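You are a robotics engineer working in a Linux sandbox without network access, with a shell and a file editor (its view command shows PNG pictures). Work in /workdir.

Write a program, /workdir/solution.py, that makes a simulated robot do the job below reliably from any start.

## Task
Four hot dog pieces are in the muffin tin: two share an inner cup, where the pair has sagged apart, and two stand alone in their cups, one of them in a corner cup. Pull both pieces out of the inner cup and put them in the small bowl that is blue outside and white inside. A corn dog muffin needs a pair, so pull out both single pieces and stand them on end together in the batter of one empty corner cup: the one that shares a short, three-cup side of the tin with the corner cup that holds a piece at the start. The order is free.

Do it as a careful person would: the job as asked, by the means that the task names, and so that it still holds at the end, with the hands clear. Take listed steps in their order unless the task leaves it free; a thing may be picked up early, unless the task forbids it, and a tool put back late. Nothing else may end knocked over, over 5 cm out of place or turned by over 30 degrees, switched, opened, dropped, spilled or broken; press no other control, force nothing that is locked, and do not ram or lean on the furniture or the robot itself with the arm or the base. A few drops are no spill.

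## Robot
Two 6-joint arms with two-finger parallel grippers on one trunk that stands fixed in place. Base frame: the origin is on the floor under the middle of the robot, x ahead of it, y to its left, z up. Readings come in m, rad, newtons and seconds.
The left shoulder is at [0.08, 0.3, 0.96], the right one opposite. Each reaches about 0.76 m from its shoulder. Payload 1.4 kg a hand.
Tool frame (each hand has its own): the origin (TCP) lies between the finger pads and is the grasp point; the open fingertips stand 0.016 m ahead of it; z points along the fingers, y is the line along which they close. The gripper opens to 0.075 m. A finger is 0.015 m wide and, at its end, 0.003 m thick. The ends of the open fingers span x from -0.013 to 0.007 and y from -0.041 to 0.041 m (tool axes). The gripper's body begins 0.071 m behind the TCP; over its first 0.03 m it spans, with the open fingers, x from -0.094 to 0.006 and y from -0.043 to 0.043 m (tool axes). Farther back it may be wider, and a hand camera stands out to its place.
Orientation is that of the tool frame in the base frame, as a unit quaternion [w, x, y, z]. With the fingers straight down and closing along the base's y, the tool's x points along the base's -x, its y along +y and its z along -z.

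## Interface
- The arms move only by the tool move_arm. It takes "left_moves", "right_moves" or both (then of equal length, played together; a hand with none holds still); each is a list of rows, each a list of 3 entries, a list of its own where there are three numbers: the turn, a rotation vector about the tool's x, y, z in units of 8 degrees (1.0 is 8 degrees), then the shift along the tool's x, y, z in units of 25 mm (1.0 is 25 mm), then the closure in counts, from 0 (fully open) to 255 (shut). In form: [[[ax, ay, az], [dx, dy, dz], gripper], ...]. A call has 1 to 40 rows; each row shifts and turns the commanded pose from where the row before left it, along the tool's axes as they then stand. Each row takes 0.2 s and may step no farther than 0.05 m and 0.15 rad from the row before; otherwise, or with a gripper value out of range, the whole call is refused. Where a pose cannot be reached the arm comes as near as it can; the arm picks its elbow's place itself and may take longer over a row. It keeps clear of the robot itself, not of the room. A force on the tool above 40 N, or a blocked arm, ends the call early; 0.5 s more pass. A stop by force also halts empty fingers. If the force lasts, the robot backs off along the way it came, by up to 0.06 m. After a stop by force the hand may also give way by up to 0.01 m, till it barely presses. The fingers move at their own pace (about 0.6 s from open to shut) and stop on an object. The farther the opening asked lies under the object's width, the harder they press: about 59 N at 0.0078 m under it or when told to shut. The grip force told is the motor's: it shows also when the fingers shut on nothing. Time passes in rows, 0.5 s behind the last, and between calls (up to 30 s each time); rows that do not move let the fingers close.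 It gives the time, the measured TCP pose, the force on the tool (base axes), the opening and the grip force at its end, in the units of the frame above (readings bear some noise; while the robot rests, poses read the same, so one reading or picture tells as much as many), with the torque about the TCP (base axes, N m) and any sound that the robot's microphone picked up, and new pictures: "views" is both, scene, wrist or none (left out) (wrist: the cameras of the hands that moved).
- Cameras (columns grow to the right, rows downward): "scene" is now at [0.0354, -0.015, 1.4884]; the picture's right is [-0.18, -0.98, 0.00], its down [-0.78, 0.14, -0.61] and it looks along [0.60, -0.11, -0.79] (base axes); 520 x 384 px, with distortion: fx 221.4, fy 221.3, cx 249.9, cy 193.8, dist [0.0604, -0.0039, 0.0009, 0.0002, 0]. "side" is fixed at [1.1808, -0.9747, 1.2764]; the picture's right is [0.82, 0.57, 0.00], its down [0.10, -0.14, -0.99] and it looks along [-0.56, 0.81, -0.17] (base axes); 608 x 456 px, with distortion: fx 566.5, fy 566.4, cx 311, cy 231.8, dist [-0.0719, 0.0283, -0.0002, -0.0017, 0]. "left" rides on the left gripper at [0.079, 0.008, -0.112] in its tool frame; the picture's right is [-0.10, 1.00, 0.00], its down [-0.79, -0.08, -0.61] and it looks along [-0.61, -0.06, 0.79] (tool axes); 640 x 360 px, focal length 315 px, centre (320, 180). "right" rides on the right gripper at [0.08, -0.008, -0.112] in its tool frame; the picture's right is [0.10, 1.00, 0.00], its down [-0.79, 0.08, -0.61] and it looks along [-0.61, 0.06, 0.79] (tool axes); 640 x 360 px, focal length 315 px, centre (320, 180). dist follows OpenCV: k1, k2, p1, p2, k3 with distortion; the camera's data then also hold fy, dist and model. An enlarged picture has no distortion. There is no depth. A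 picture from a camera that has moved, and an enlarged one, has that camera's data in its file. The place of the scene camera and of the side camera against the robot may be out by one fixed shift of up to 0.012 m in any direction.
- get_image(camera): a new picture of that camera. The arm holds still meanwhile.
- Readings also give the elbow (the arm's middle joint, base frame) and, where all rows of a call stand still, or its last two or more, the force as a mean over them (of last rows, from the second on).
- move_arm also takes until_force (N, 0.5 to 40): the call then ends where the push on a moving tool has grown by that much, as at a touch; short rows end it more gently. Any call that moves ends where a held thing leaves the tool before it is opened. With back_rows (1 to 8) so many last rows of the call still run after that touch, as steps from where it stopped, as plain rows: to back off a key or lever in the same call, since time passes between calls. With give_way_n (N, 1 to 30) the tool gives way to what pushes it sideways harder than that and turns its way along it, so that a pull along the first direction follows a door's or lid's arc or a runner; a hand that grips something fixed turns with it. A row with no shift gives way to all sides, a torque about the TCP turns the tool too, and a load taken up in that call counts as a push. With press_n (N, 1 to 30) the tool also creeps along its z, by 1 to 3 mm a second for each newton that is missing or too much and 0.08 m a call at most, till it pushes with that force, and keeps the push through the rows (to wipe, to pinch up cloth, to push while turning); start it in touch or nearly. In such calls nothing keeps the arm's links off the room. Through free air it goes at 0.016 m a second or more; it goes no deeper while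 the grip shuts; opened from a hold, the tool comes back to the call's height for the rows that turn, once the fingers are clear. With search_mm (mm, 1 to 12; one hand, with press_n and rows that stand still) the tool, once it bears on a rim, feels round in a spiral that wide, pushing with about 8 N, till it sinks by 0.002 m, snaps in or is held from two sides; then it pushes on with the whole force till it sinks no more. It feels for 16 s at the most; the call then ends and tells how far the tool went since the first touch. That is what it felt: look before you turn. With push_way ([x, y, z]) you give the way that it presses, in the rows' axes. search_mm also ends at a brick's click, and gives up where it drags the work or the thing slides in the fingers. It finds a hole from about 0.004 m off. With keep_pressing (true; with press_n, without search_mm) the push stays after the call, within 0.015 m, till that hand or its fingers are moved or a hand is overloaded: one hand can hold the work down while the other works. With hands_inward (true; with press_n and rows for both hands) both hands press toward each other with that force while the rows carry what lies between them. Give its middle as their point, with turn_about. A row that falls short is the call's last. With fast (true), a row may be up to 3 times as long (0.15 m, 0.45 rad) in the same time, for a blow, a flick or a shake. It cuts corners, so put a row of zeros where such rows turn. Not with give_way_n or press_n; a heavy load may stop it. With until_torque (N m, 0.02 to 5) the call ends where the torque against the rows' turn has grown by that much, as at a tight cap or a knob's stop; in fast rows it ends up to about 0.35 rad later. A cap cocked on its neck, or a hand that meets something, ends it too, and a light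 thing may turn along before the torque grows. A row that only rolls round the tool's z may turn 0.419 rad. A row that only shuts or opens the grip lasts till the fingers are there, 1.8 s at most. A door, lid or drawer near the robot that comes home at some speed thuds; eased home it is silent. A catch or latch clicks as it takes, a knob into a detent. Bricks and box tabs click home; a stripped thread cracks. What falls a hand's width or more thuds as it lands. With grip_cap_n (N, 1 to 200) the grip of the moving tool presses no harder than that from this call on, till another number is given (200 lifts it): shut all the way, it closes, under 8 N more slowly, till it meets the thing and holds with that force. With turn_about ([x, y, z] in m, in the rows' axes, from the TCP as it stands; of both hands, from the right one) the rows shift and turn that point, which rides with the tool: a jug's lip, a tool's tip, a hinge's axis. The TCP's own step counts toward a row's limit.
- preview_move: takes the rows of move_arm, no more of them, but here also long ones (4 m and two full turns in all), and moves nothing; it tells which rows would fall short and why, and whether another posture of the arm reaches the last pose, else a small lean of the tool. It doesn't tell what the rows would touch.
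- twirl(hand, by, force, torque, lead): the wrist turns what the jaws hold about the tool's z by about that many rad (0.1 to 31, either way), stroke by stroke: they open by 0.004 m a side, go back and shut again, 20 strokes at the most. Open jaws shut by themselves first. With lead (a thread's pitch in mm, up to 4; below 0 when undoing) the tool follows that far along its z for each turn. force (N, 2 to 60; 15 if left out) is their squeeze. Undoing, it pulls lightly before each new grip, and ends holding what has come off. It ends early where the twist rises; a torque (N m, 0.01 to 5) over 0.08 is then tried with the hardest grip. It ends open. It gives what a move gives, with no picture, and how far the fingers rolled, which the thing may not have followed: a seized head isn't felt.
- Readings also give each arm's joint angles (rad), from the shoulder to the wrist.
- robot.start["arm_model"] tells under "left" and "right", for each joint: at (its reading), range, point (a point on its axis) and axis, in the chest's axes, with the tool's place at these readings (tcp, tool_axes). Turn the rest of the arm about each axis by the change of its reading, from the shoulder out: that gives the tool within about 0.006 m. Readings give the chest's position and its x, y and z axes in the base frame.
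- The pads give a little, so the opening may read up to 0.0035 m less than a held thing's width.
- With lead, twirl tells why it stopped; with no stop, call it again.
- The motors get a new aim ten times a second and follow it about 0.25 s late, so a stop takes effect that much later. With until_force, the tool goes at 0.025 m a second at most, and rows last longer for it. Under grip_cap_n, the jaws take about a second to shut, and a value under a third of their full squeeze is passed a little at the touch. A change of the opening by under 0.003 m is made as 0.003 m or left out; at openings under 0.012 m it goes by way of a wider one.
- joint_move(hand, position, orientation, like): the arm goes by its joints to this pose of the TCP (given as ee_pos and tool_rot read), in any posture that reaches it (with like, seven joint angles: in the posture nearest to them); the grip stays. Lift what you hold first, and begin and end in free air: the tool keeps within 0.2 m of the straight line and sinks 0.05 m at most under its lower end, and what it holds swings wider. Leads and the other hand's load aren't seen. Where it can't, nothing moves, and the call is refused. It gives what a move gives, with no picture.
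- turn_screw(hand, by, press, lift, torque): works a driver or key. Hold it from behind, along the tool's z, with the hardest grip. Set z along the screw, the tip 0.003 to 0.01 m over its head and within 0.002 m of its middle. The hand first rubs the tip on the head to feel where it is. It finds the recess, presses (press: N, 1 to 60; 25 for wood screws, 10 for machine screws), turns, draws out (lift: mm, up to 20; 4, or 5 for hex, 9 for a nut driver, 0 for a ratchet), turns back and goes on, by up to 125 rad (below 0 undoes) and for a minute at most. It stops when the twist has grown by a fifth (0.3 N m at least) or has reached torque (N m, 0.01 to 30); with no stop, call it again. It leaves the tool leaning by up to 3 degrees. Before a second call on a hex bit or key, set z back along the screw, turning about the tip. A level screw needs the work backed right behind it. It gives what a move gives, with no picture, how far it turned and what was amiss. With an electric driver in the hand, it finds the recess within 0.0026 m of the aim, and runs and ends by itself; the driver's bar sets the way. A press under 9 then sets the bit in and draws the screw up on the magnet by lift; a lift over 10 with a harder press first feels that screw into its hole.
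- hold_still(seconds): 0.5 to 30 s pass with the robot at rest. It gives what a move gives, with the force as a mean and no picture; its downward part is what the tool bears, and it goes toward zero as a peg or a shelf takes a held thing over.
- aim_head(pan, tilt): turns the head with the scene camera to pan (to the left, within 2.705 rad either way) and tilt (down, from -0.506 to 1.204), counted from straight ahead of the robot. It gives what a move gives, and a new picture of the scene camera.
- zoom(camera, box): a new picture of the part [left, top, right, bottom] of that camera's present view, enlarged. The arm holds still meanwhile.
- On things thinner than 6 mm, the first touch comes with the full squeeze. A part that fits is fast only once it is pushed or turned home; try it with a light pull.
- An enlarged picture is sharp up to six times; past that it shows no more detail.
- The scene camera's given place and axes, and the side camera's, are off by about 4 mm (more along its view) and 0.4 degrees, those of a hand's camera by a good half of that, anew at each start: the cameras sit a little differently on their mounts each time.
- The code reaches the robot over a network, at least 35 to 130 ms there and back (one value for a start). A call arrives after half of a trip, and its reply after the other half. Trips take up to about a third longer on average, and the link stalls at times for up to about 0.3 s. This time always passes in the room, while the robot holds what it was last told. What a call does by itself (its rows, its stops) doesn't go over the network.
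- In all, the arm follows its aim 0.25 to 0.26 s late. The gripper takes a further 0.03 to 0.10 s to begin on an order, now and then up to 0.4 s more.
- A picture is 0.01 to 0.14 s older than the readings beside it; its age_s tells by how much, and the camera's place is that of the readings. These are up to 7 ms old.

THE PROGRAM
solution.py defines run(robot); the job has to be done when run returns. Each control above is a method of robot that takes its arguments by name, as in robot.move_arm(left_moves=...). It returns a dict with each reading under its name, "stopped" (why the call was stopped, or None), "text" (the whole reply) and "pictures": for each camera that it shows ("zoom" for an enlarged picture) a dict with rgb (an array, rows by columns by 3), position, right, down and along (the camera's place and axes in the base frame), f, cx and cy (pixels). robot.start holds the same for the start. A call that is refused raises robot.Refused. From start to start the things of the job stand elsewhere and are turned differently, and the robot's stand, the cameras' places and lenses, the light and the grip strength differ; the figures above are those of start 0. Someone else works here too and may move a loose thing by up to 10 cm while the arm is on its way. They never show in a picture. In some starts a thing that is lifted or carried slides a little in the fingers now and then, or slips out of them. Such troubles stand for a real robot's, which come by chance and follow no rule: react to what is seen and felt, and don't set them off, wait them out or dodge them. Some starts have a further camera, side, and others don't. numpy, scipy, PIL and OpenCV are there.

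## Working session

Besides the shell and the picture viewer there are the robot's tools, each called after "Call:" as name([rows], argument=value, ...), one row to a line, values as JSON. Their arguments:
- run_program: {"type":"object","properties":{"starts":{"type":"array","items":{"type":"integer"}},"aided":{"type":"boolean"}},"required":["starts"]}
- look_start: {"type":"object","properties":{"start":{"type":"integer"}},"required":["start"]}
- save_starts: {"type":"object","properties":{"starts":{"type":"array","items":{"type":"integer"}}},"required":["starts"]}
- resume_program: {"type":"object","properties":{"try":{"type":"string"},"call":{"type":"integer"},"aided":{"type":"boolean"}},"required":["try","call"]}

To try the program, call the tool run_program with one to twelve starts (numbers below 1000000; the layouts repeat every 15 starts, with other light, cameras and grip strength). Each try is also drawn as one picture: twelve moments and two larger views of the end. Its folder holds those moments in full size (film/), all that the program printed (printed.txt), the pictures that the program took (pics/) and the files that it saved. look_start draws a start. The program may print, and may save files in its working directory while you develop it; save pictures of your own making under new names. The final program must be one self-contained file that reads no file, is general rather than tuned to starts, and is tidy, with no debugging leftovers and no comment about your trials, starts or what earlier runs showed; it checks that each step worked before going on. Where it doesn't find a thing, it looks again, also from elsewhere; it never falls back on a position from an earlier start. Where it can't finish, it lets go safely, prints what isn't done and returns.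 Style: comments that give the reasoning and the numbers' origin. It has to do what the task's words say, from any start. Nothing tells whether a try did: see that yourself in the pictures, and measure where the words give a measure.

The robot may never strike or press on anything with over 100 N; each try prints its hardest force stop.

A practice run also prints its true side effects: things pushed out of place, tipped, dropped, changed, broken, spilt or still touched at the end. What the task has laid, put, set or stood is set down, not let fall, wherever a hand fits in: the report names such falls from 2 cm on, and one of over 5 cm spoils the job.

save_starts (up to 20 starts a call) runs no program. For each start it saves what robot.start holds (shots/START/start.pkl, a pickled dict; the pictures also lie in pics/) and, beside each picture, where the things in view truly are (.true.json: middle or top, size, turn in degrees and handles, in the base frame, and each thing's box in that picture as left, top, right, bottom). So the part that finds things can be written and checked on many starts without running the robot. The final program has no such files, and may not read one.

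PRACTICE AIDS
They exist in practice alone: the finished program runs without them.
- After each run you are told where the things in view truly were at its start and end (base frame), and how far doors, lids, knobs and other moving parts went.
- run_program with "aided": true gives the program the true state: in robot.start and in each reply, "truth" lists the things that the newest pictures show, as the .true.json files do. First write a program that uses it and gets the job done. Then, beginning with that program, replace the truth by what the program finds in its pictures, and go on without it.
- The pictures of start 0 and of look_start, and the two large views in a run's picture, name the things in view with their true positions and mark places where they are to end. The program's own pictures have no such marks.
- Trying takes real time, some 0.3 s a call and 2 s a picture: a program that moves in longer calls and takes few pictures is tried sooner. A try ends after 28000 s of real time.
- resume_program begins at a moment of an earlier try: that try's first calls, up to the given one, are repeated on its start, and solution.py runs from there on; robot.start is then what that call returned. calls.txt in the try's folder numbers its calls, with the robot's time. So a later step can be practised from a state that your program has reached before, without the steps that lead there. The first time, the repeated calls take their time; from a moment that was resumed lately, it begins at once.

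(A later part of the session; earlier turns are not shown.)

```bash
        gaps = np.min([self.counter.clearance(points)] + [piece.distance(points) for piece in pieces], 0) - radii
        crowding = (np.maximum(0.015 - gaps[:, FINGER_POINTS:].min(1), 0) / 0.01) ** 2
        cost[live] += np.where(gaps.min(1) > -0.001, crowding, np.inf)
        live = np.isfinite(cost)
        if live.any():
            cost[live] += self.reach_cost(hand, p[live], R[live])
        return cost

    def headroom(self, p, R, width):
        points = p[:, None] + hand_points(width)[0][:FINGER_POINTS] @ R.transpose(0, 2, 1)
        return (points[..., 2] - self.counter.height(points)).min(1)

    def grasps(self, hand, piece, others, across, slack):
        yaw, tilt = grid(heading(piece.top - hand.shoulder) + SWINGS, TILTS)
        R, point = tool_axes(yaw, tilt), piece.at(0.01)
        sideways, forward = R[:, :, 1] @ piece.up, level(yaw) @ piece.up
        skew = np.arctan2(*np.abs(R[:, :, 1] @ piece.axes[:, :2]).T[::-1 if across else 1])
        cost = (skew / 0.5) ** 2 + (skew / 0.8) ** 8 + ((tilt - 0.6) / 0.5) ** 2 + 1.5 * across + 0.024 / slack - 1
        opening = slack + (0.02 if across else 0.01)
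        if piece.lean < FLAT:
            shift = np.clip(sideways * (piece.length - 0.015), -(OPEN - opening) / 2, (OPEN - opening) / 2)
            cost += (sideways * forward / 0.15) ** 2
        else:
            shift = np.zeros(len(R))
            cost += (sideways / 0.35) ** 2 + (sideways / 0.6) ** 8
        opening += 2 * abs(shift[cost.argmin()])
        shift = np.clip(shift, -abs(shift[cost.argmin()]), abs(shift[cost.argmin()]))
        margin = 0.003 if point[2] - self.counter.height(point) > 0.012 else 0.0005
        p, depth = np.zeros((len(R), 3)), np.zeros(len(R))
        for trial in (0.004, 0.006, 0.008, 0.01, 0.012, 0.014):
            there = point - shift[:, None] * R[:, :, 1] - R @ pad_point(trial)
            fits = (self.headroom(there, R, opening) > margin) | (depth == 0)
            p[fits], depth[fits] = there[fits], trial
        lift = np.maximum(margin - self.headroom(p, R, opening), 0)
        cost += ((0.014 - depth) / 0.012) ** 2 + (lift / 0.002) ** 2
        p += lift[:, None] * UP
        cost = self.pose_cost(cost, hand, p, R, opening, others)
        best = cost.reshape(len(TILTS), -1).argmin(1) + len(SWINGS) * np.arange(len(TILTS))
        return [(cost[k], Grasp(hand, piece, p[k], R[k], opening, across)) for k in best if np.isfinite(cost[k])]

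    def stand_pose(self, hand, name, held, cup):
        centre = self.counter.tin.cups[cup]
        mates = [piece for piece in self.others(name) if self.cup_of(piece) == cup]
        plumb = np.arctan2(-held.up[0], -held.up[2]) % (2 * np.pi)
        tilts = np.r_[plumb + np.radians([0, -4, 4, -8, 8]), TILTS[np.abs(TILTS - plumb) > 0.17]]
        yaw, tilt = grid(heading(centre - hand.shoulder) + SWINGS, tilts)
        R, side, lean = tool_axes(yaw, tilt), level(yaw + np.pi / 2), np.abs(tilt - plumb)
        cost = np.minimum((lean / 0.06) ** 2, 8 + 20 * lean) + (off_line(yaw, self.counter.tin.yaw) / 1.2) ** 2
        cost[lean > (0.25 if mates else 1.35)] = np.inf
        foot = np.tile(np.r_[centre[:2], CUP_FLOOR - 0.001], (len(R), 1))
        if mates:
            mate = mates[0].at(0.012)
            apart = 0.0105 + mates[0].half_width(side) + held.half_width(np.array([0, 1, 0]))
            foot[:, :2] = (mate - side * (apart * np.sign(side @ (mate - centre)))[:, None])[:, :2]
            cost += np.minimum((off_line(yaw + np.pi / 2, heading(mates[0].face)) / 0.25) ** 2, 3)
            cost += (np.maximum(size((foot - centre)[:, :2]) - 0.016, 0) / 0.003) ** 2
        else:
            leaning = lean > 0.2
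            foot[~leaning] += side[~leaning] * (0.01 if cup == self.goal and name in self.singles else 0)
            lean, half = np.clip(lean, 0.2, 1.35), held.half_width(np.cross(held.up, [0, 1, 0]))
            offset = np.clip(CUP_RIM - half / np.cos(lean) - (TIN_TOP - CUP_FLOOR) * np.tan(lean), -0.01, 0.012)
            foot[leaning] += (offset[:, None] * unit(R @ held.up * [1, 1, 0]))[leaning]
            over_rim = TIN_TOP + half / np.sin(lean) - (CUP_RIM - offset) / np.tan(lean)
            foot[leaning, 2] = np.maximum(over_rim, CUP_FLOOR)[leaning]
        p, opening = foot - R @ held.foot, 2 * held.half_width(np.array([0, 1, 0])) + 0.006
        p[:, 2] += np.maximum(0.001 - self.headroom(p, R, opening), 0)
        return cheapest(self.pose_cost(cost, hand, p, R, opening, [o for o in self.others(name) if o not in mates]), p, R)

    def bowl_pose(self, hand, name, held):
        bowl = self.counter.bowl
        yaw, tilt, back, aside = grid(heading(bowl.centre - hand.shoulder) + SWINGS[1::2], TILTS[::2], [0, 0.02], [-0.015, 0.015])
        R, opening = tool_axes(yaw, tilt), 2 * held.half_width(np.array([0, 1, 0])) + 0.015
        up = R @ held.up
        spot = bowl.centre - back[:, None] * level(yaw) + aside[:, None] * level(yaw + np.pi / 2)
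        p = spot - R @ held.at(0.75 * held.length)
        axis = p[:, None] + held.at(np.linspace(0, held.length, 5)) @ R.transpose(0, 2, 1)
        p[:, 2] -= (axis[..., 2] - bowl.floor(axis)).min(1) - 0.003 - 0.004 * size(up[:, :2])
        fall = np.maximum(0.006 - self.headroom(p, R, opening), 0)
        p[:, 2] += fall
        cost = np.minimum(size(up + 0.35 * level(yaw) - UP) / 0.5, 1.5) ** 2 + back / 0.02 + (fall / 0.008) ** 2
        for offset in self.in_bowl:
            cost += (np.maximum(0.02 - size((spot - bowl.centre - offset)[:, :2]), 0) / 0.01) ** 2
        return cheapest(self.pose_cost(cost, hand, p, R, opening, self.others(name)), p, R)

    def placing(self, hand, name, held, cup):
        return self.bowl_pose(hand, name, held) if cup is None else self.stand_pose(hand, name, held, cup)

    def route(self, name, piece, cup, hands):
        ends = [piece, piece.reversed()] if piece.lean > 1.35 else [piece]
        grasps = [grasp for hand in hands for end in ends for across in (False, True) for slack in (0.024, 0.012)
                  for grasp in self.grasps(hand, end, self.others(name), across, slack)]
        best, tried = (np.inf, None), set()
        for cost, grasp in sorted(grasps, key=lambda option: option[0]):
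            held = grasp.held()
            kind = grasp.hand, round(np.arctan2(held.up[0], held.up[2]) / 0.04)
            if cost < best[0] and kind not in tried:
                tried.add(kind)
                total = cost + self.placing(grasp.hand, name, held, cup)[0]
                if total < best[0]:
                    best = total, grasp
        return best

    def free_cups(self, name):
        tin = self.counter.tin
        free = [cup for cup in range(len(CUPS)) if all(piece.distance(tin.cups[cup]) > CUP_RIM for piece in self.others(name))]
        return sorted(free, key=lambda cup: max(size(tin.cups[cup] - hand.shoulder) for hand in self.hands))

    def plan(self, name):
        piece, target = self.pieces[name], self.goal if name in self.singles else None
        cost, grasp = self.route(name, piece, target, self.hands)
        best = cost, grasp, target
        for cup in self.free_cups(name)[:3]:
            if best[0] > 4 and cup != target:
                standing = Piece(np.r_[self.counter.tin.cups[cup][:2], CUP_FLOOR + piece.length], UP, np.array([0.0, 1, 0]), piece.length)
                onward = 2 + self.route(name, standing, target, self.hands)[0]
                if onward < best[0]:
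                    cost, grasp = self.route(name, piece, cup, self.hands)
                    if cost + onward < best[0]:
                        best = cost + onward, grasp, cup
        return best[1:]

    def press_plan(self):
        a, b = (self.pieces[name] for name in self.singles)
        between = (a.at(0.012) - b.at(0.012)) * [1, 1, 0]
        middle, plans = (a.at(0.012) + b.at(0.012)) / 2, []
        opening = min(size(between) + a.half_width(unit(between)) + b.half_width(unit(between)) + 0.024, OPEN)
        for hand in self.hands:
            yaw, tilt = grid(heading(middle - hand.shoulder) + SWINGS, TILTS)
            R = tool_axes(yaw, tilt)
            p = middle - R @ pad_point(0.014)
            p[:, 2] = TIN_TOP + 0.004 - (R @ TIP)[:, 2]
            cost = (level(yaw) @ between / 0.004) ** 2 + ((tilt - 0.6) / 0.5) ** 2
            cost += (off_line(yaw + np.pi / 2, heading(a.face + b.face * np.sign(a.face @ b.face))) / 0.6) ** 2
            plans.append((*cheapest(self.pose_cost(cost, hand, p, R, opening, []), p, R), hand))
        cost, p, R, hand = min(plans, key=lambda plan: plan[0])
        return Grasp(hand, None, p, R, opening, False) if np.isfinite(cost) else None
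EOF
cat > src/act.py <<'EOF'


FIRST_FIT = np.array([0.01] * 3 + [0.05] * 3)
NEXT_FIT = np.array([0.006] * 3 + [0.025] * 3)
BOWL_FIT = np.array([0.008] * 3 + [0.015] * 3)
CLOSE = np.array([0.003, 0.003, 0.002, 0.05, 0.05, 0.1, 0.001])
IN_HAND = np.array([0.0025, 0.0015, 0.0025, 0.03, 0.05, 0.05, 0.002])


class Job(Planner):
    def __init__(self, robot):
        super().__init__([Hand(robot, "left"), Hand(robot, "right")], Counter(None, None))
        self.robot = robot
        self.scene, self.scene_fix = None, (np.eye(3), np.zeros(3))
        self.views = {}
        self.bowl_red = 0
        self.load = None
        self.presses = 0

    def park(self, hand):
        yaw = hand.sign * np.radians(25)
        home = np.r_[(hand.shoulder + 0.28 * level(yaw))[:2], HOVER + 0.02]
        if size(hand.p - home) > 0.03:
            hand.rise()
            hand.move((home, tool_axes(yaw, np.radians(38))), step=0.04)

    def zoom(self, centre, half):
        pixels = self.scene.project(centre + np.array(grid(*[(-h, h) for h in half])).T)
        box = np.clip([np.floor(pixels.min(0)), np.ceil(pixels.max(0))], 0, self.scene.red.shape[::-1])
        try:
            view = View(self.robot.zoom(camera="scene", box=box.astype(int).ravel().tolist())["pictures"]["zoom"])
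        except self.robot.Refused as refusal:
            raise Setback(f"no enlarged picture: {refusal}") from None
        view.displace(*self.scene_fix)
        return view

    def scene_views(self):
        for pan, tilt in ((0, 0.8), (0.35, 0.85), (-0.35, 0.85), (0, 1.0)):
            self.scene = View(self.robot.aim_head(pan=pan, tilt=tilt)["pictures"]["scene"])
            yield self.scene

    def locate(self, known, spot, fit, name):
        found = fit(known) if known else None
        if found is None:
            guesses = (guess for view in self.scene_views() for guess in spot(view))
            found = next((found for found in map(fit, guesses) if found is not None), None)
        if found is None:
            raise Setback(f"the {name} is not to be seen")
        return found

    def fit_tin(self, guess):
        self.scene_fix = np.eye(3), np.zeros(3)
        view = self.zoom(guess.centre, np.abs(guess.axes[:, :2]) @ TIN_HALF + 0.025)
        (R, t), quality = fit_rims(view, guess, guess.centre, np.array([0.008, 0.008, 0.006, 0.01, 0.01, 0.04]))
        if quality < 0.76:
            return None
        tin = Tin(R @ guess.centre + t, heading(R @ guess.axes[:, 0]))
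        fix = tin.axes @ (R @ guess.axes).T
        self.scene_fix = fix, tin.centre - fix @ (R @ guess.centre + t)
        view.displace(*self.scene_fix)
        old = self.counter.tin
        if old is not None:
            if np.cos(tin.yaw - old.yaw) < 0:
                tin = Tin(tin.centre, tin.yaw + np.pi)
            R = tin.axes @ old.axes.T
            for name, piece in self.pieces.items():
                if old.outside(piece.middle) < 0:
                    self.pieces[name] = piece.displaced(R, tin.centre - R @ old.centre)
        self.counter.tin = tin
        return view

    def fit_bowl(self, guess):
        view = self.zoom(guess.centre - 0.03 * UP, [0.1, 0.1, 0.035])
        (R, t), quality = fit_rims(view, guess, guess.centre, np.array([0.012, 0.012, 0.003, 0.002, 0.002, 0.002]))
        bowl = Bowl(R @ guess.centre + t)
        _, _, wall, inside, blue = bowl.probes(view)
        if quality < 0.7 or np.median(sample(blue, view.project(wall)) - sample(blue, view.project(inside))) < 0.2:
            return None
        self.counter.bowl = bowl
        return view

    def locate_both(self):
        for hand in self.hands:
            self.park(hand)
        return (self.locate(self.counter.tin, lambda view: [spot_tin(view)[1]], self.fit_tin, "muffin tin"),
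                self.locate(self.counter.bowl, lambda view: [b for _, b in spot_bowls(view)], self.fit_bowl, "blue bowl"))

    def look(self, hand, target, bearing):
        yaw, tilt, distance = grid(-hand.sign * np.radians(np.arange(-15, 71, 5)), np.radians(np.arange(25, 51, 5)), [0.3, 0.34, 0.38])
        R = tool_axes(yaw, tilt)
        p = target - distance[:, None] * tool_axes(yaw, tilt + np.radians(21))[:, :, 2] - R @ CAMERA
        cost = ((-hand.sign * yaw - bearing) / 0.25) ** 2 + ((tilt - 0.55) / 0.2) ** 2 + (distance - 0.3) / 0.05
        cost[np.minimum(p, p + R @ CAMERA)[:, 2] < HOVER - 0.025] = np.inf
        cost, p, R = cheapest(cost + self.reach_cost(hand, p, R), p, R)
        if not np.isfinite(cost):
            return []
        hand.move((p, R), step=0.04)
        view = hand.view()
        good = hand.register(view, self.counter.tin, FIRST_FIT, 0.5) or hand.register(view, self.counter.bowl, BOWL_FIT, 0.6)
        self.park(hand)
        return [view] if good else []

    def survey(self, scene, target, centre, radius, expected):
        views = [scene]
        for bearing in (0.87, 0.45, 0.0):
            for hand in self.hands:
                if len(views) < 3:
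                    views += self.look(hand, target, bearing)
        if len(views) < 3:
            raise Setback("the hands' cameras make out neither the tin nor the bowl")
        return find_pieces(views, self.counter, centre, radius, expected)

    def survey_tin(self, scene):
        tin = self.counter.tin
        rows, columns = np.nonzero(cv2.erode(scene.red, np.ones((3, 3))) > 0.9)
        rays = scene.rays(np.c_[columns, rows].astype(float))
        spots = scene.p + rays * (TIN_TOP + 0.015 - scene.p[2]) / rays[:, 2:]
        spots = spots[tin.outside(spots) < 0]
        target = np.r_[(spots.min(0) + spots.max(0))[:2] / 2 if len(spots) else tin.centre[:2], TIN_TOP + 0.015]
        found = self.survey(scene, target, tin.centre, 0.21, [piece for piece in self.others() if tin.outside(piece.middle) < 0])
        return [piece for piece in found if tin.outside(piece.middle) < 0.01]

    def name_pieces(self, found):
        cups = [self.cup_of(piece) for piece in found]
        pair = [k for k, cup in enumerate(cups) if cup is not None and cups.count(cup) == 2]
        singles = [k for k, cup in enumerate(cups) if cup is not None and cups.count(cup) == 1]
        corners = [cups[k] for k in singles if cups[k] in (0, 2, 9, 11)]
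        if len(pair) != 2 or len(singles) != 2 or len(corners) != 1:
            raise Setback("a pair and two single pieces, one in a corner cup, are not what is seen")
        self.goal = {0: 2, 2: 0, 9: 11, 11: 9}[corners[0]]
        pair.sort(key=lambda k: found[k].lean)
        singles.sort(key=lambda k: cups[k] != corners[0])
        self.pair = ["upright piece of the pair", "sagging piece of the pair"]
        self.singles = ["single piece from the corner", "other single piece"]
        for name, k in zip(self.pair + self.singles, pair + singles):
            piece = found[k]
            length = (piece.top[2] - CUP_FLOOR) / piece.up[2] if piece.lean < UPRIGHT else 0.05
            self.pieces[name] = Piece(piece.top, piece.up, piece.face, np.clip(length, 0.045, 0.068))
            self.views[name] = None

    def note(self, name, piece, scene):
        length = self.pieces[name].length
        top = piece.top if piece.lean < 1.35 else piece.middle + piece.up * length / 2
        self.pieces[name], self.views[name] = Piece(top, piece.up, piece.face, length), scene

    def update(self):
        scene, bowl_view = self.locate_both()
        found = self.survey_tin(scene)
        if not self.pieces:
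            self.name_pieces(found)
        names = list(self.pieces)
        distance = np.array([[size(self.pieces[name].at(0.015) - piece.at(0.015)) for piece in found] for name in names])
        rows, columns = linear_sum_assignment(np.sqrt(distance.reshape(len(names), -1)))
        for row, column in zip(rows, columns):
            self.note(names[row], found[column], scene)
        red = self.counter.bowl.red_area(bowl_view)
        for name in [name for row, name in enumerate(names) if row not in rows]:
            self.account_for(name, red)
        self.bowl_red = red

    def account_for(self, name, red):
        bowl, last = self.counter.bowl, self.pieces[name].middle
        arrived = name in self.pair and bowl.radius(last) < 0.15 and red > self.bowl_red + 0.0002
        if not arrived:
            place = np.r_[last[:2], WORKTOP + 0.02]
            scene = self.zoom(place, [0.17, 0.17, 0.02])
            found = self.survey(scene, place, place, 0.16, [piece for piece in self.others() if size(piece.middle - place) < 0.12])
            strays = [piece for piece in found if all(size(piece.middle - other.middle) > 0.012 for other in self.others(name))]
            if strays:
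                return self.note(name, min(strays, key=lambda piece: size(piece.middle - place)), scene)
            arrived = name in self.pair and bowl.radius(last) < BOWL_RIM and red > 0.0001
        if not arrived:
            raise Setback(f"the {name} is not to be seen")
        self.in_bowl.append(self.pieces.pop(name).foot - bowl.centre)

    def hover(self, hand, p, R, back, height):
        hand.move((np.r_[p[:2], height] - back * level(heading(R[:, 2])), R))
        return hand.view()

    def approach(self, grasp):
        hand = grasp.hand
        view = self.hover(hand, grasp.p, grasp.R, 0.05, max(grasp.p[2], TIN_TOP + 0.02) + 0.065)
        if not hand.register(view, self.counter.tin, NEXT_FIT, 0.45):
            if self.counter.tin.outside(grasp.p) < 0:
                raise Setback("the tin is not where it was")
            hand.register(view, self.counter.bowl, BOWL_FIT, 0.5)
        return view

    def pick(self, name, grasp, cup):
        piece, hand, R = self.pieces[name], grasp.hand, grasp.R
        seen, match = fit_piece(piece, [self.approach(grasp), self.views[name]], self.counter, CLOSE, self.others(name))
        if match < 0.5 or size(seen.middle - piece.middle) > 0.008:
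            raise Setback(f"the {name} is not where it was")
        depth = (piece.top - grasp.piece.at(0.01)) @ piece.up
        p = grasp.p + (seen.at(depth) - piece.at(depth)) * [1, 1, 0]
        hand.jaws(grasp.opening)
        if piece.lean < FLAT and grasp.opening > 0.055:
            hand.lower(p + 0.003 * UP, R)
            hand.narrow(0.026)
            hand.creep(p, R)
        else:
            hand.lower(p - 0.0015 * UP * (piece.lean > 1.35), R)
        hand.pinch(grasp.across)
        grasp.across = hand.width > 0.013
        grasp.p = grasp.p + (hand.p - p) * UP
        self.load = name, grasp, grasp.held(), cup
        hand.rise()

    def put(self):
        name, grasp, held, target = self.load
        hand = grasp.hand
        if hand.squeeze < 1.5:
            raise Setback(f"the {name} is not in the fingers")
        for cup in [target] + self.free_cups(name)[:4]:
            cost, p, R = self.placing(hand, name, held, cup)
            if np.isfinite(cost):
                break
        else:
            self.put_back()
            raise Setback(f"the {hand.side} hand finds no place for the {name}")
        view = self.hover(hand, p, R, 0.03 if cup is None else 0.01, HOVER)
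        if not hand.register(view, *((self.counter.bowl, BOWL_FIT) if cup is None else (self.counter.tin, NEXT_FIT)), 0.45):
            raise Setback(f"the {'bowl' if cup is None else 'tin'} is not where it was")
        seen, match = fit_piece(held.displaced(hand.R, hand.p), [view], self.counter, IN_HAND, self.others(name))
        if match > 0.5:
            held = seen.displaced(hand.R.T, -hand.R.T @ hand.p)
            cost, *pose = self.placing(hand, name, held, cup)
            if np.isfinite(cost):
                p, R = pose
        hand.move((np.r_[p[:2], HOVER], R))
        hand.lower(p, R)
        self.release(held, 0.015 if cup is None else 0.006)

    def release(self, held, slack):
        name, hand = self.load[0], self.load[1].hand
        placed = held.displaced(hand.R, hand.p)
        self.pieces[name] = Piece(placed.top, placed.up, placed.face, self.pieces[name].length)
        self.load = None
        hand.jaws(hand.width + slack)
        hand.rise()
        hand.jaws(OPEN)

    def put_back(self):
        _, grasp, held, _ = self.load
        grasp.hand.rise()
        grasp.hand.move((np.r_[grasp.p[:2], HOVER], grasp.R))
        grasp.hand.lower(grasp.p, grasp.R)
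        self.release(held, 0.01)

    def gap(self):
        a, b = (self.pieces[name] for name in self.singles)
        between = (a.at(0.012) - b.at(0.012)) * [1, 1, 0]
        return size(between) - a.half_width(unit(between)) - b.half_width(unit(between))

    def press_together(self):
        self.presses += 1
        grasp = self.press_plan()
        if grasp is None:
            raise Setback("neither hand gets round both single pieces")
        hand = grasp.hand
        self.approach(grasp)
        hand.jaws(grasp.opening)
        hand.lower(grasp.p, grasp.R)
        closing, pieces = hand.R[:, 1], [self.pieces[name] for name in self.singles]
        halves = [piece.half_width(closing) for piece in pieces]
        hand.narrow(2 * sum(halves) + 0.003)
        if hand.squeeze < 2:
            hand.jaws(2 * sum(halves) - 0.001)
        hand.steady_squeeze()
        hand.jaws(hand.width + 0.012)
        order = np.sign((pieces[0].top - pieces[1].top) @ closing)
        for name, piece, offset in zip(self.singles, pieces, (order * halves[1], -order * halves[0])):
            top = piece.top + closing * (offset - (piece.top - hand.p) @ closing)
            self.pieces[name] = Piece(top, piece.up - closing * (piece.up @ closing), piece.face, piece.length)
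        hand.rise()
        hand.jaws(OPEN)

    def stands(self, name):
        piece = self.pieces[name]
        return name in self.singles and self.cup_of(piece) == self.goal and piece.lean < UPRIGHT and piece.foot[2] < CUP_FLOOR + 0.012

    def todo(self):
        names = [name for name in self.pieces if not self.stands(name)]
        return sorted(names, key=lambda name: self.cup_of(self.pieces[name]) != self.goal)

    def step(self):
        if self.load:
            self.locate_both()
            self.put()
            return False
        self.update()
        for name in self.todo():
            grasp, cup = self.plan(name)
            if grasp:
                self.pick(name, grasp, cup)
                self.put()
                return False
        if self.todo():
            raise Setback("no hand can take the " + " or the ".join(self.todo()))
        if self.gap() > 0.005 and self.presses < 2:
            self.press_together()
            return False
        return True

    def recover(self):
        if self.load:
            name, grasp, held, _ = self.load
            if grasp.hand.steady_squeeze() < 1.5:
                self.pieces[name] = held.displaced(grasp.hand.R, grasp.hand.p)
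                self.load = None
        for hand in self.hands:
            empty = not self.load or hand is not self.load[1].hand
            if empty and hand.width < 0.024:
                hand.jaws(hand.width + 0.012)
            with suppress(Setback):
                hand.rise()
            if empty and hand.closure:
                hand.jaws(OPEN)

    def prepare(self):
        for hand in self.hands:
            back = hand.p - [0.02, 0, 0]
            hand.move((back, hand.R), (np.r_[back[:2], max(back[2], WORKTOP + 0.08)], hand.R))
            self.park(hand)
            hand.view()

    def do(self):
        with suppress(Setback):
            self.prepare()
        setbacks = 0
        for _ in range(24):
            try:
                if self.step():
                    return True
            except Setback as setback:
                print("Setback:", setback)
                self.recover()
                setbacks += 1
                if setbacks == 8:
                    break
        with suppress(Setback):
            if self.load:
                self.put_back()
            for hand in self.hands:
                self.park(hand)
        return False


def run(robot):
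    job = Job(robot)
    if not job.do():
        print("Not done:", job.todo() if job.pieces else "the pieces were not found")
EOF
cat > src/dbg.py <<'EOF'


# ---- dev only ----
import time as _time, pickle as _pickle, traceback as _tb
import io as _io, builtins as _b, copy as _copy
FAULT = False
_buf = _io.StringIO(); _bp = _b.print
def print(*a, **k): _bp(*a, file=_buf, **k)
np.set_printoptions(suppress=True, precision=3, linewidth=220)
_S = dict(tin=None, last={}, n=0, t=0, truth={}, dumps=0, carries=0)
def _ang(R): return '%.0f/%.0f' % (np.degrees(heading(R[:, 1])) - 90, np.degrees(np.arccos(-R[2, 2])))
def _v(x): return '[%s]' % ' '.join('%.0f' % c for c in np.asarray(x) * 1e3)
def _rel(J, x): return _v(x - J.counter.tin.centre * [1, 1, 0])
def _pc(J, p): return 'mid%s lean %.0f>%.0f f%.0f L%.0f' % (_rel(J, p.middle), np.degrees(p.lean), np.degrees(heading(p.up)), np.degrees(heading(p.face)) % 180, p.length * 1e3)
_K = {'up': 'A', 'sa': 'B', 'si': 'C', 'ot': 'D'}
class _Proxy:
    def __init__(s, r): s._r = r; s.start = r.start; s.Refused = r.Refused; s._see(r.start)
    def _see(s, rep):
        for o in rep.get('truth') or []:
            if o['name'] == 'muffin tin': _S['tin'] = np.array(o['centre']) * [1, 1, 0]
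        for o in rep.get('truth') or []:
            if o['name'] in ('hot dog piece', 'muffin tin', 'cereal bowl') and _S['tin'] is not None:
                k = {.058: 'A', .049: 'B', .055: 'C', .063: 'D'}.get(round(max(o['size']), 3), str(o['size'])) if o['name'][0] == 'h' else o['name'][:3]
                c = np.array(o['centre']) - (_S['tin'] if len(k) == 1 else 0); v = np.r_[c * 1e3, o.get('tilt', 0) / 2]
                _S['truth'][k] = (c, o.get('yaw'), o.get('tilt'), o.get('foot_top_z'))
                if k not in _S['last'] or np.abs(_S['last'][k] - v).max() > 2.1:
                    if k == 'cer' and k in _S['last']: print('   !! bowl moved at call', _S['n'], rep.get('left_ee_pos'), rep.get('right_ee_pos'))
                    _S['last'][k] = v; print('      >', k, _v(c), 'y', o.get('yaw'), 't', o.get('tilt'), o.get('foot_top_z'))
    def __getattr__(s, n):
        f = getattr(s._r, n)
        def g(**k):
            rep = f(**k); _S['n'] += 1; _S['t'] = rep.get('t', _S['t']); s._see(rep)
            if rep.get('stopped'): print('   !! call', _S['n'], rep['stopped'][:70])
            for key in rep:
                if 'reach' in key or 'sound' in key or 'heard' in key: print('   !! call', _S['n'], key, rep[key])
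            _S['rep'] = rep
            return rep
        return g
def _wrap(cls, name, after=None, before=None):
    f = getattr(cls, name)
    def g(self, *a, **k):
        if before: before(self, *a, **k)
        r = f(self, *a, **k)
        if after: after(self, r, *a, **k)
        return r
    setattr(cls, name, g)
_fr = fit_rims
def fit_rims(view, thing, pivot, spread, seed=0):
    r = _fr(view, thing, pivot, spread, seed); (R, t), q = r
    _S['fit'] = 'q%.2f d%s r%s' % (q, _v(R @ pivot + t - pivot), np.degrees(turn_vector(R)).round(1))
    if q < .5: print('    low', type(thing).__name__, 'call', _S['n'], _S['fit'])
    return r
_fp = fit_piece
def fit_piece(p, views, counter, spread, others=()):
    r = _fp(p, views, counter, spread, others)
    if spread is CLOSE or spread is IN_HAND: print('   fit', 'hand' if spread is IN_HAND else 'close', '%.2f' % r[1], 'moved', _v(r[0].middle - p.middle), _pc(_S['J'], r[0]))
    return r
_fps = find_pieces
def find_pieces(views, counter, centre, radius, expected=()):
    r = _fps(views, counter, centre, radius, expected)
    vs = [dict(rgb=v.rgb.astype(np.uint8), position=v.p, right=v.R[:, 0], down=v.R[:, 1], along=v.R[:, 2], f=v.f, cx=v.centre[0] + .5, cy=v.centre[1] + .5, free=v.free.astype(np.uint8)) for v in views]
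    _S['dumps'] += 1
    _pickle.dump(dict(views=vs, tin=(counter.tin.centre, counter.tin.yaw), bowl=counter.bowl.centre, centre=centre, radius=radius, truth=dict(_S['truth']),
                      expected=[(p.top, p.up, p.face, p.length) for p in expected]), open('sv%02d.pkl' % _S['dumps'], 'wb'))
    print(' survey %d #%d t=%.0f found %d' % (_S['dumps'], _S['n'], _S['t'], len(r)))
    return r
def _upd(s, r):
    print('  bowl', _v(s.counter.bowl.centre[:2]), 'red %.0f' % (s.bowl_red * 1e6), 'in', len(s.in_bowl))
    for n, p in s.pieces.items():
        tr = _S['truth'].get(_K[n[:2]]); note = ''
        if tr:
            e = size(p.middle - s.counter.tin.centre * [1, 1, 0] - tr[0]); note = 'e%.0f dt%.0f' % (e * 1e3, np.degrees(p.lean) - min(tr[2], 180 - tr[2]))
            if e > .009: note += ' !! EST OFF'
        print('     ', _K[n[:2]], _pc(s, p), note)
    if not s.todo(): print('   gap %.1f' % (s.gap() * 1e3))
_wrap(Job, 'update', _upd)
_wrap(Job, '__init__', lambda s, r, robot: _S.update(J=s))
_wrap(Hand, 'register', lambda s, r, v, th, sp, *a: sp is not FIRST_FIT and print('   reg', s.side[0], type(th).__name__, r, _S['fit'], 'shift', _v(s.shift)))
_wrap(Hand, 'lower', lambda s, r, p, R: print('   at#%d' % _S['n'], _rel(_S['J'], p), _ang(R), 'err', _v(s.p - p), 'q4 %.2f' % s.q[2]))
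_wrap(Hand, 'jaws', lambda s, r, *w: (w[-1] < .012 or s.squeeze > 2) and print('     jaws #%d %.1f -> %.1f F %.1f' % (_S['n'], w[-1] * 1e3, s.width * 1e3, s.squeeze)))
_wrap(Hand, 'pinch', lambda s, r, a: print('   grip w %.1f F %.1f' % (s.width * 1e3, s.squeeze)))
_wrap(Job, 'pick', before=lambda s, n, g, cup: print('PICK #%d' % _S['n'], g.hand.side, _K[n[:2]], '->', cup, _rel(s, g.p), _ang(g.R), 'open %.0f' % (g.opening * 1e3), 'across' * g.across))
_wrap(Job, 'put', before=lambda s: print('PUT #%d' % _S['n'], 'w %.1f F %.1f' % (s.load[1].hand.width * 1e3, s.load[1].hand.squeeze)))
_wrap(Job, 'press_together', before=lambda s: print('PRESS #%d' % _S['n']))
_follow = Hand.follow
def _faulty(self, path, ways=0):
    J = _S.get('J')
    if FAULT and J and J.load and J.load[1].hand is self:
        if 'plan' not in _S:
            rng = np.random.default_rng(int(np.asarray(J.robot.start['pictures']['scene']['rgb']).sum()))
            _S['plan'] = dict(piece=rng.choice(list('ABCCDD')), call=rng.choice([0, 1, 2, 2, 2, 2, 3, 4]), share=rng.uniform(.2, 1), seen=0)
            print('   !! fault plan', _S['plan'])
        f = _S['plan']
        if f['piece'] == _K[J.load[0][:2]] and (f['piece'] in 'CD' or J.load[3] is None):
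            f['seen'] += 1
            if f['seen'] - 1 == f['call']:
                _follow(self, path[:int(len(path) * f['share']) + 1], ways)
                c = self.closure; self.jaws(.025); self.jaws(OPEN * (1 - c / 255))
                raise Setback('INJECTED drop at ' + _rel(J, self.p))
    _follow(self, path, ways)
Hand.follow = _faulty
_run = run
def run(robot):
    t0 = _time.process_time()
    try: _run(_Proxy(robot))
    except Exception: _tb.print_exc(file=_buf)
    print('END calls', _S['n'], 't', _S['t'], 'cpu %.0f' % (_time.process_time() - t0), *['%s%s t%s' % (k, _v(v[0]), v[2]) for k, v in sorted(_S['truth'].items()) if k in 'CD'])
    open('log.txt', 'w').write(_buf.getvalue())
    _bp(*[l[:150] for l in _buf.getvalue().split('\n') if l.startswith(('Setback', 'Not done', 'END', 'Trace', '   !! bowl')) or 'Error' in l][-7:], sep='\n')
EOF
cat > build.sh <<'EOF'
#!/bin/bash
cd /workdir
cat src/head.py src/see.py src/ctl.py src/job.py src/act.py > solution.py
[ "$1" = final ] || cat src/dbg.py >> solution.py
[ "$1" = fault ] && sed -i 's/^FAULT = False/FAULT = True/' solution.py
python3 -c "import ast;ast.parse(open('solution.py').read())"; python3 -m pyflakes solution.py 2>/dev/null | head
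EOF
./build.sh; cat e5.py
```

```text
exec(''.join(open('src/%s.py'%n).read() for n in('head','see','ctl','job')))
import pickle,json,glob,time
np.set_printoptions(suppress=True,precision=3,linewidth=200)
class Rb: pass
def job(s):
    r=Rb();r.start=pickle.load(open('shots/%d/start.pkl'%s,'rb'))
    T=[o for f in glob.glob('shots/%d/pics/*.true.json'%s) for o in (lambda j:j if isinstance(j,list) else j['things'])(json.load(open(f)))]
    c=np.array([o for o in T if o['name']=='muffin tin'][0]['centre']);b=[o for o in T if o['name']=='cereal bowl'][0]['centre'];c[2]=0
    J=Job(r);J.counter=Counter(Tin(c,0),Bowl(b));J.goal=0;J.singles=['C','D'];J.in_bowl=[]
    for n,t,u,f in(('A',(-.039,.005,.9715),(-.1,-.12,1),97),('B',(-.0487,-.0418,.9595),(-.22,-.63,.74),93),('C',(-.115,.1015,.9655),(-.03,.07,1),82),('D',(-.034,.104,.9733),(-.11,.13,1),72)):
        J.pieces[n]=Piece(c+t,np.array(u,float),level(np.radians(f)))
    return J,c,b
def ang(R): return '%4.0f/%2.0f'%(np.degrees(heading(R[:,1]))-90,np.degrees(np.arccos(-R[2,2]))) if R is not None else '   -   '
if __name__=='__main__':
  for s in range(15):
    J,c,b=job(s);print(s,c[:2],b[:2],end=' ');t0=time.time()
    for n,cups in(('A',(None,0)),('B',(None,0)),('C',(0,)),('D',(0,))):
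        print('\n   ',n,end=' ')
        for cup in cups:
            for h in J.hands:
                cost,g=J.route(h,n,cup);R=g and g.R;print(h.side[0],'bowl' if cup is None else 'cup ','%5.1f'%cost,ang(R),end=' ')
                print(ang(J.placing(h,n,g.held(),cup)[2] if R is not None else None),end=' | ')
        del J.pieces[n]
    print('%.1fs'%(time.time()-t0))
```

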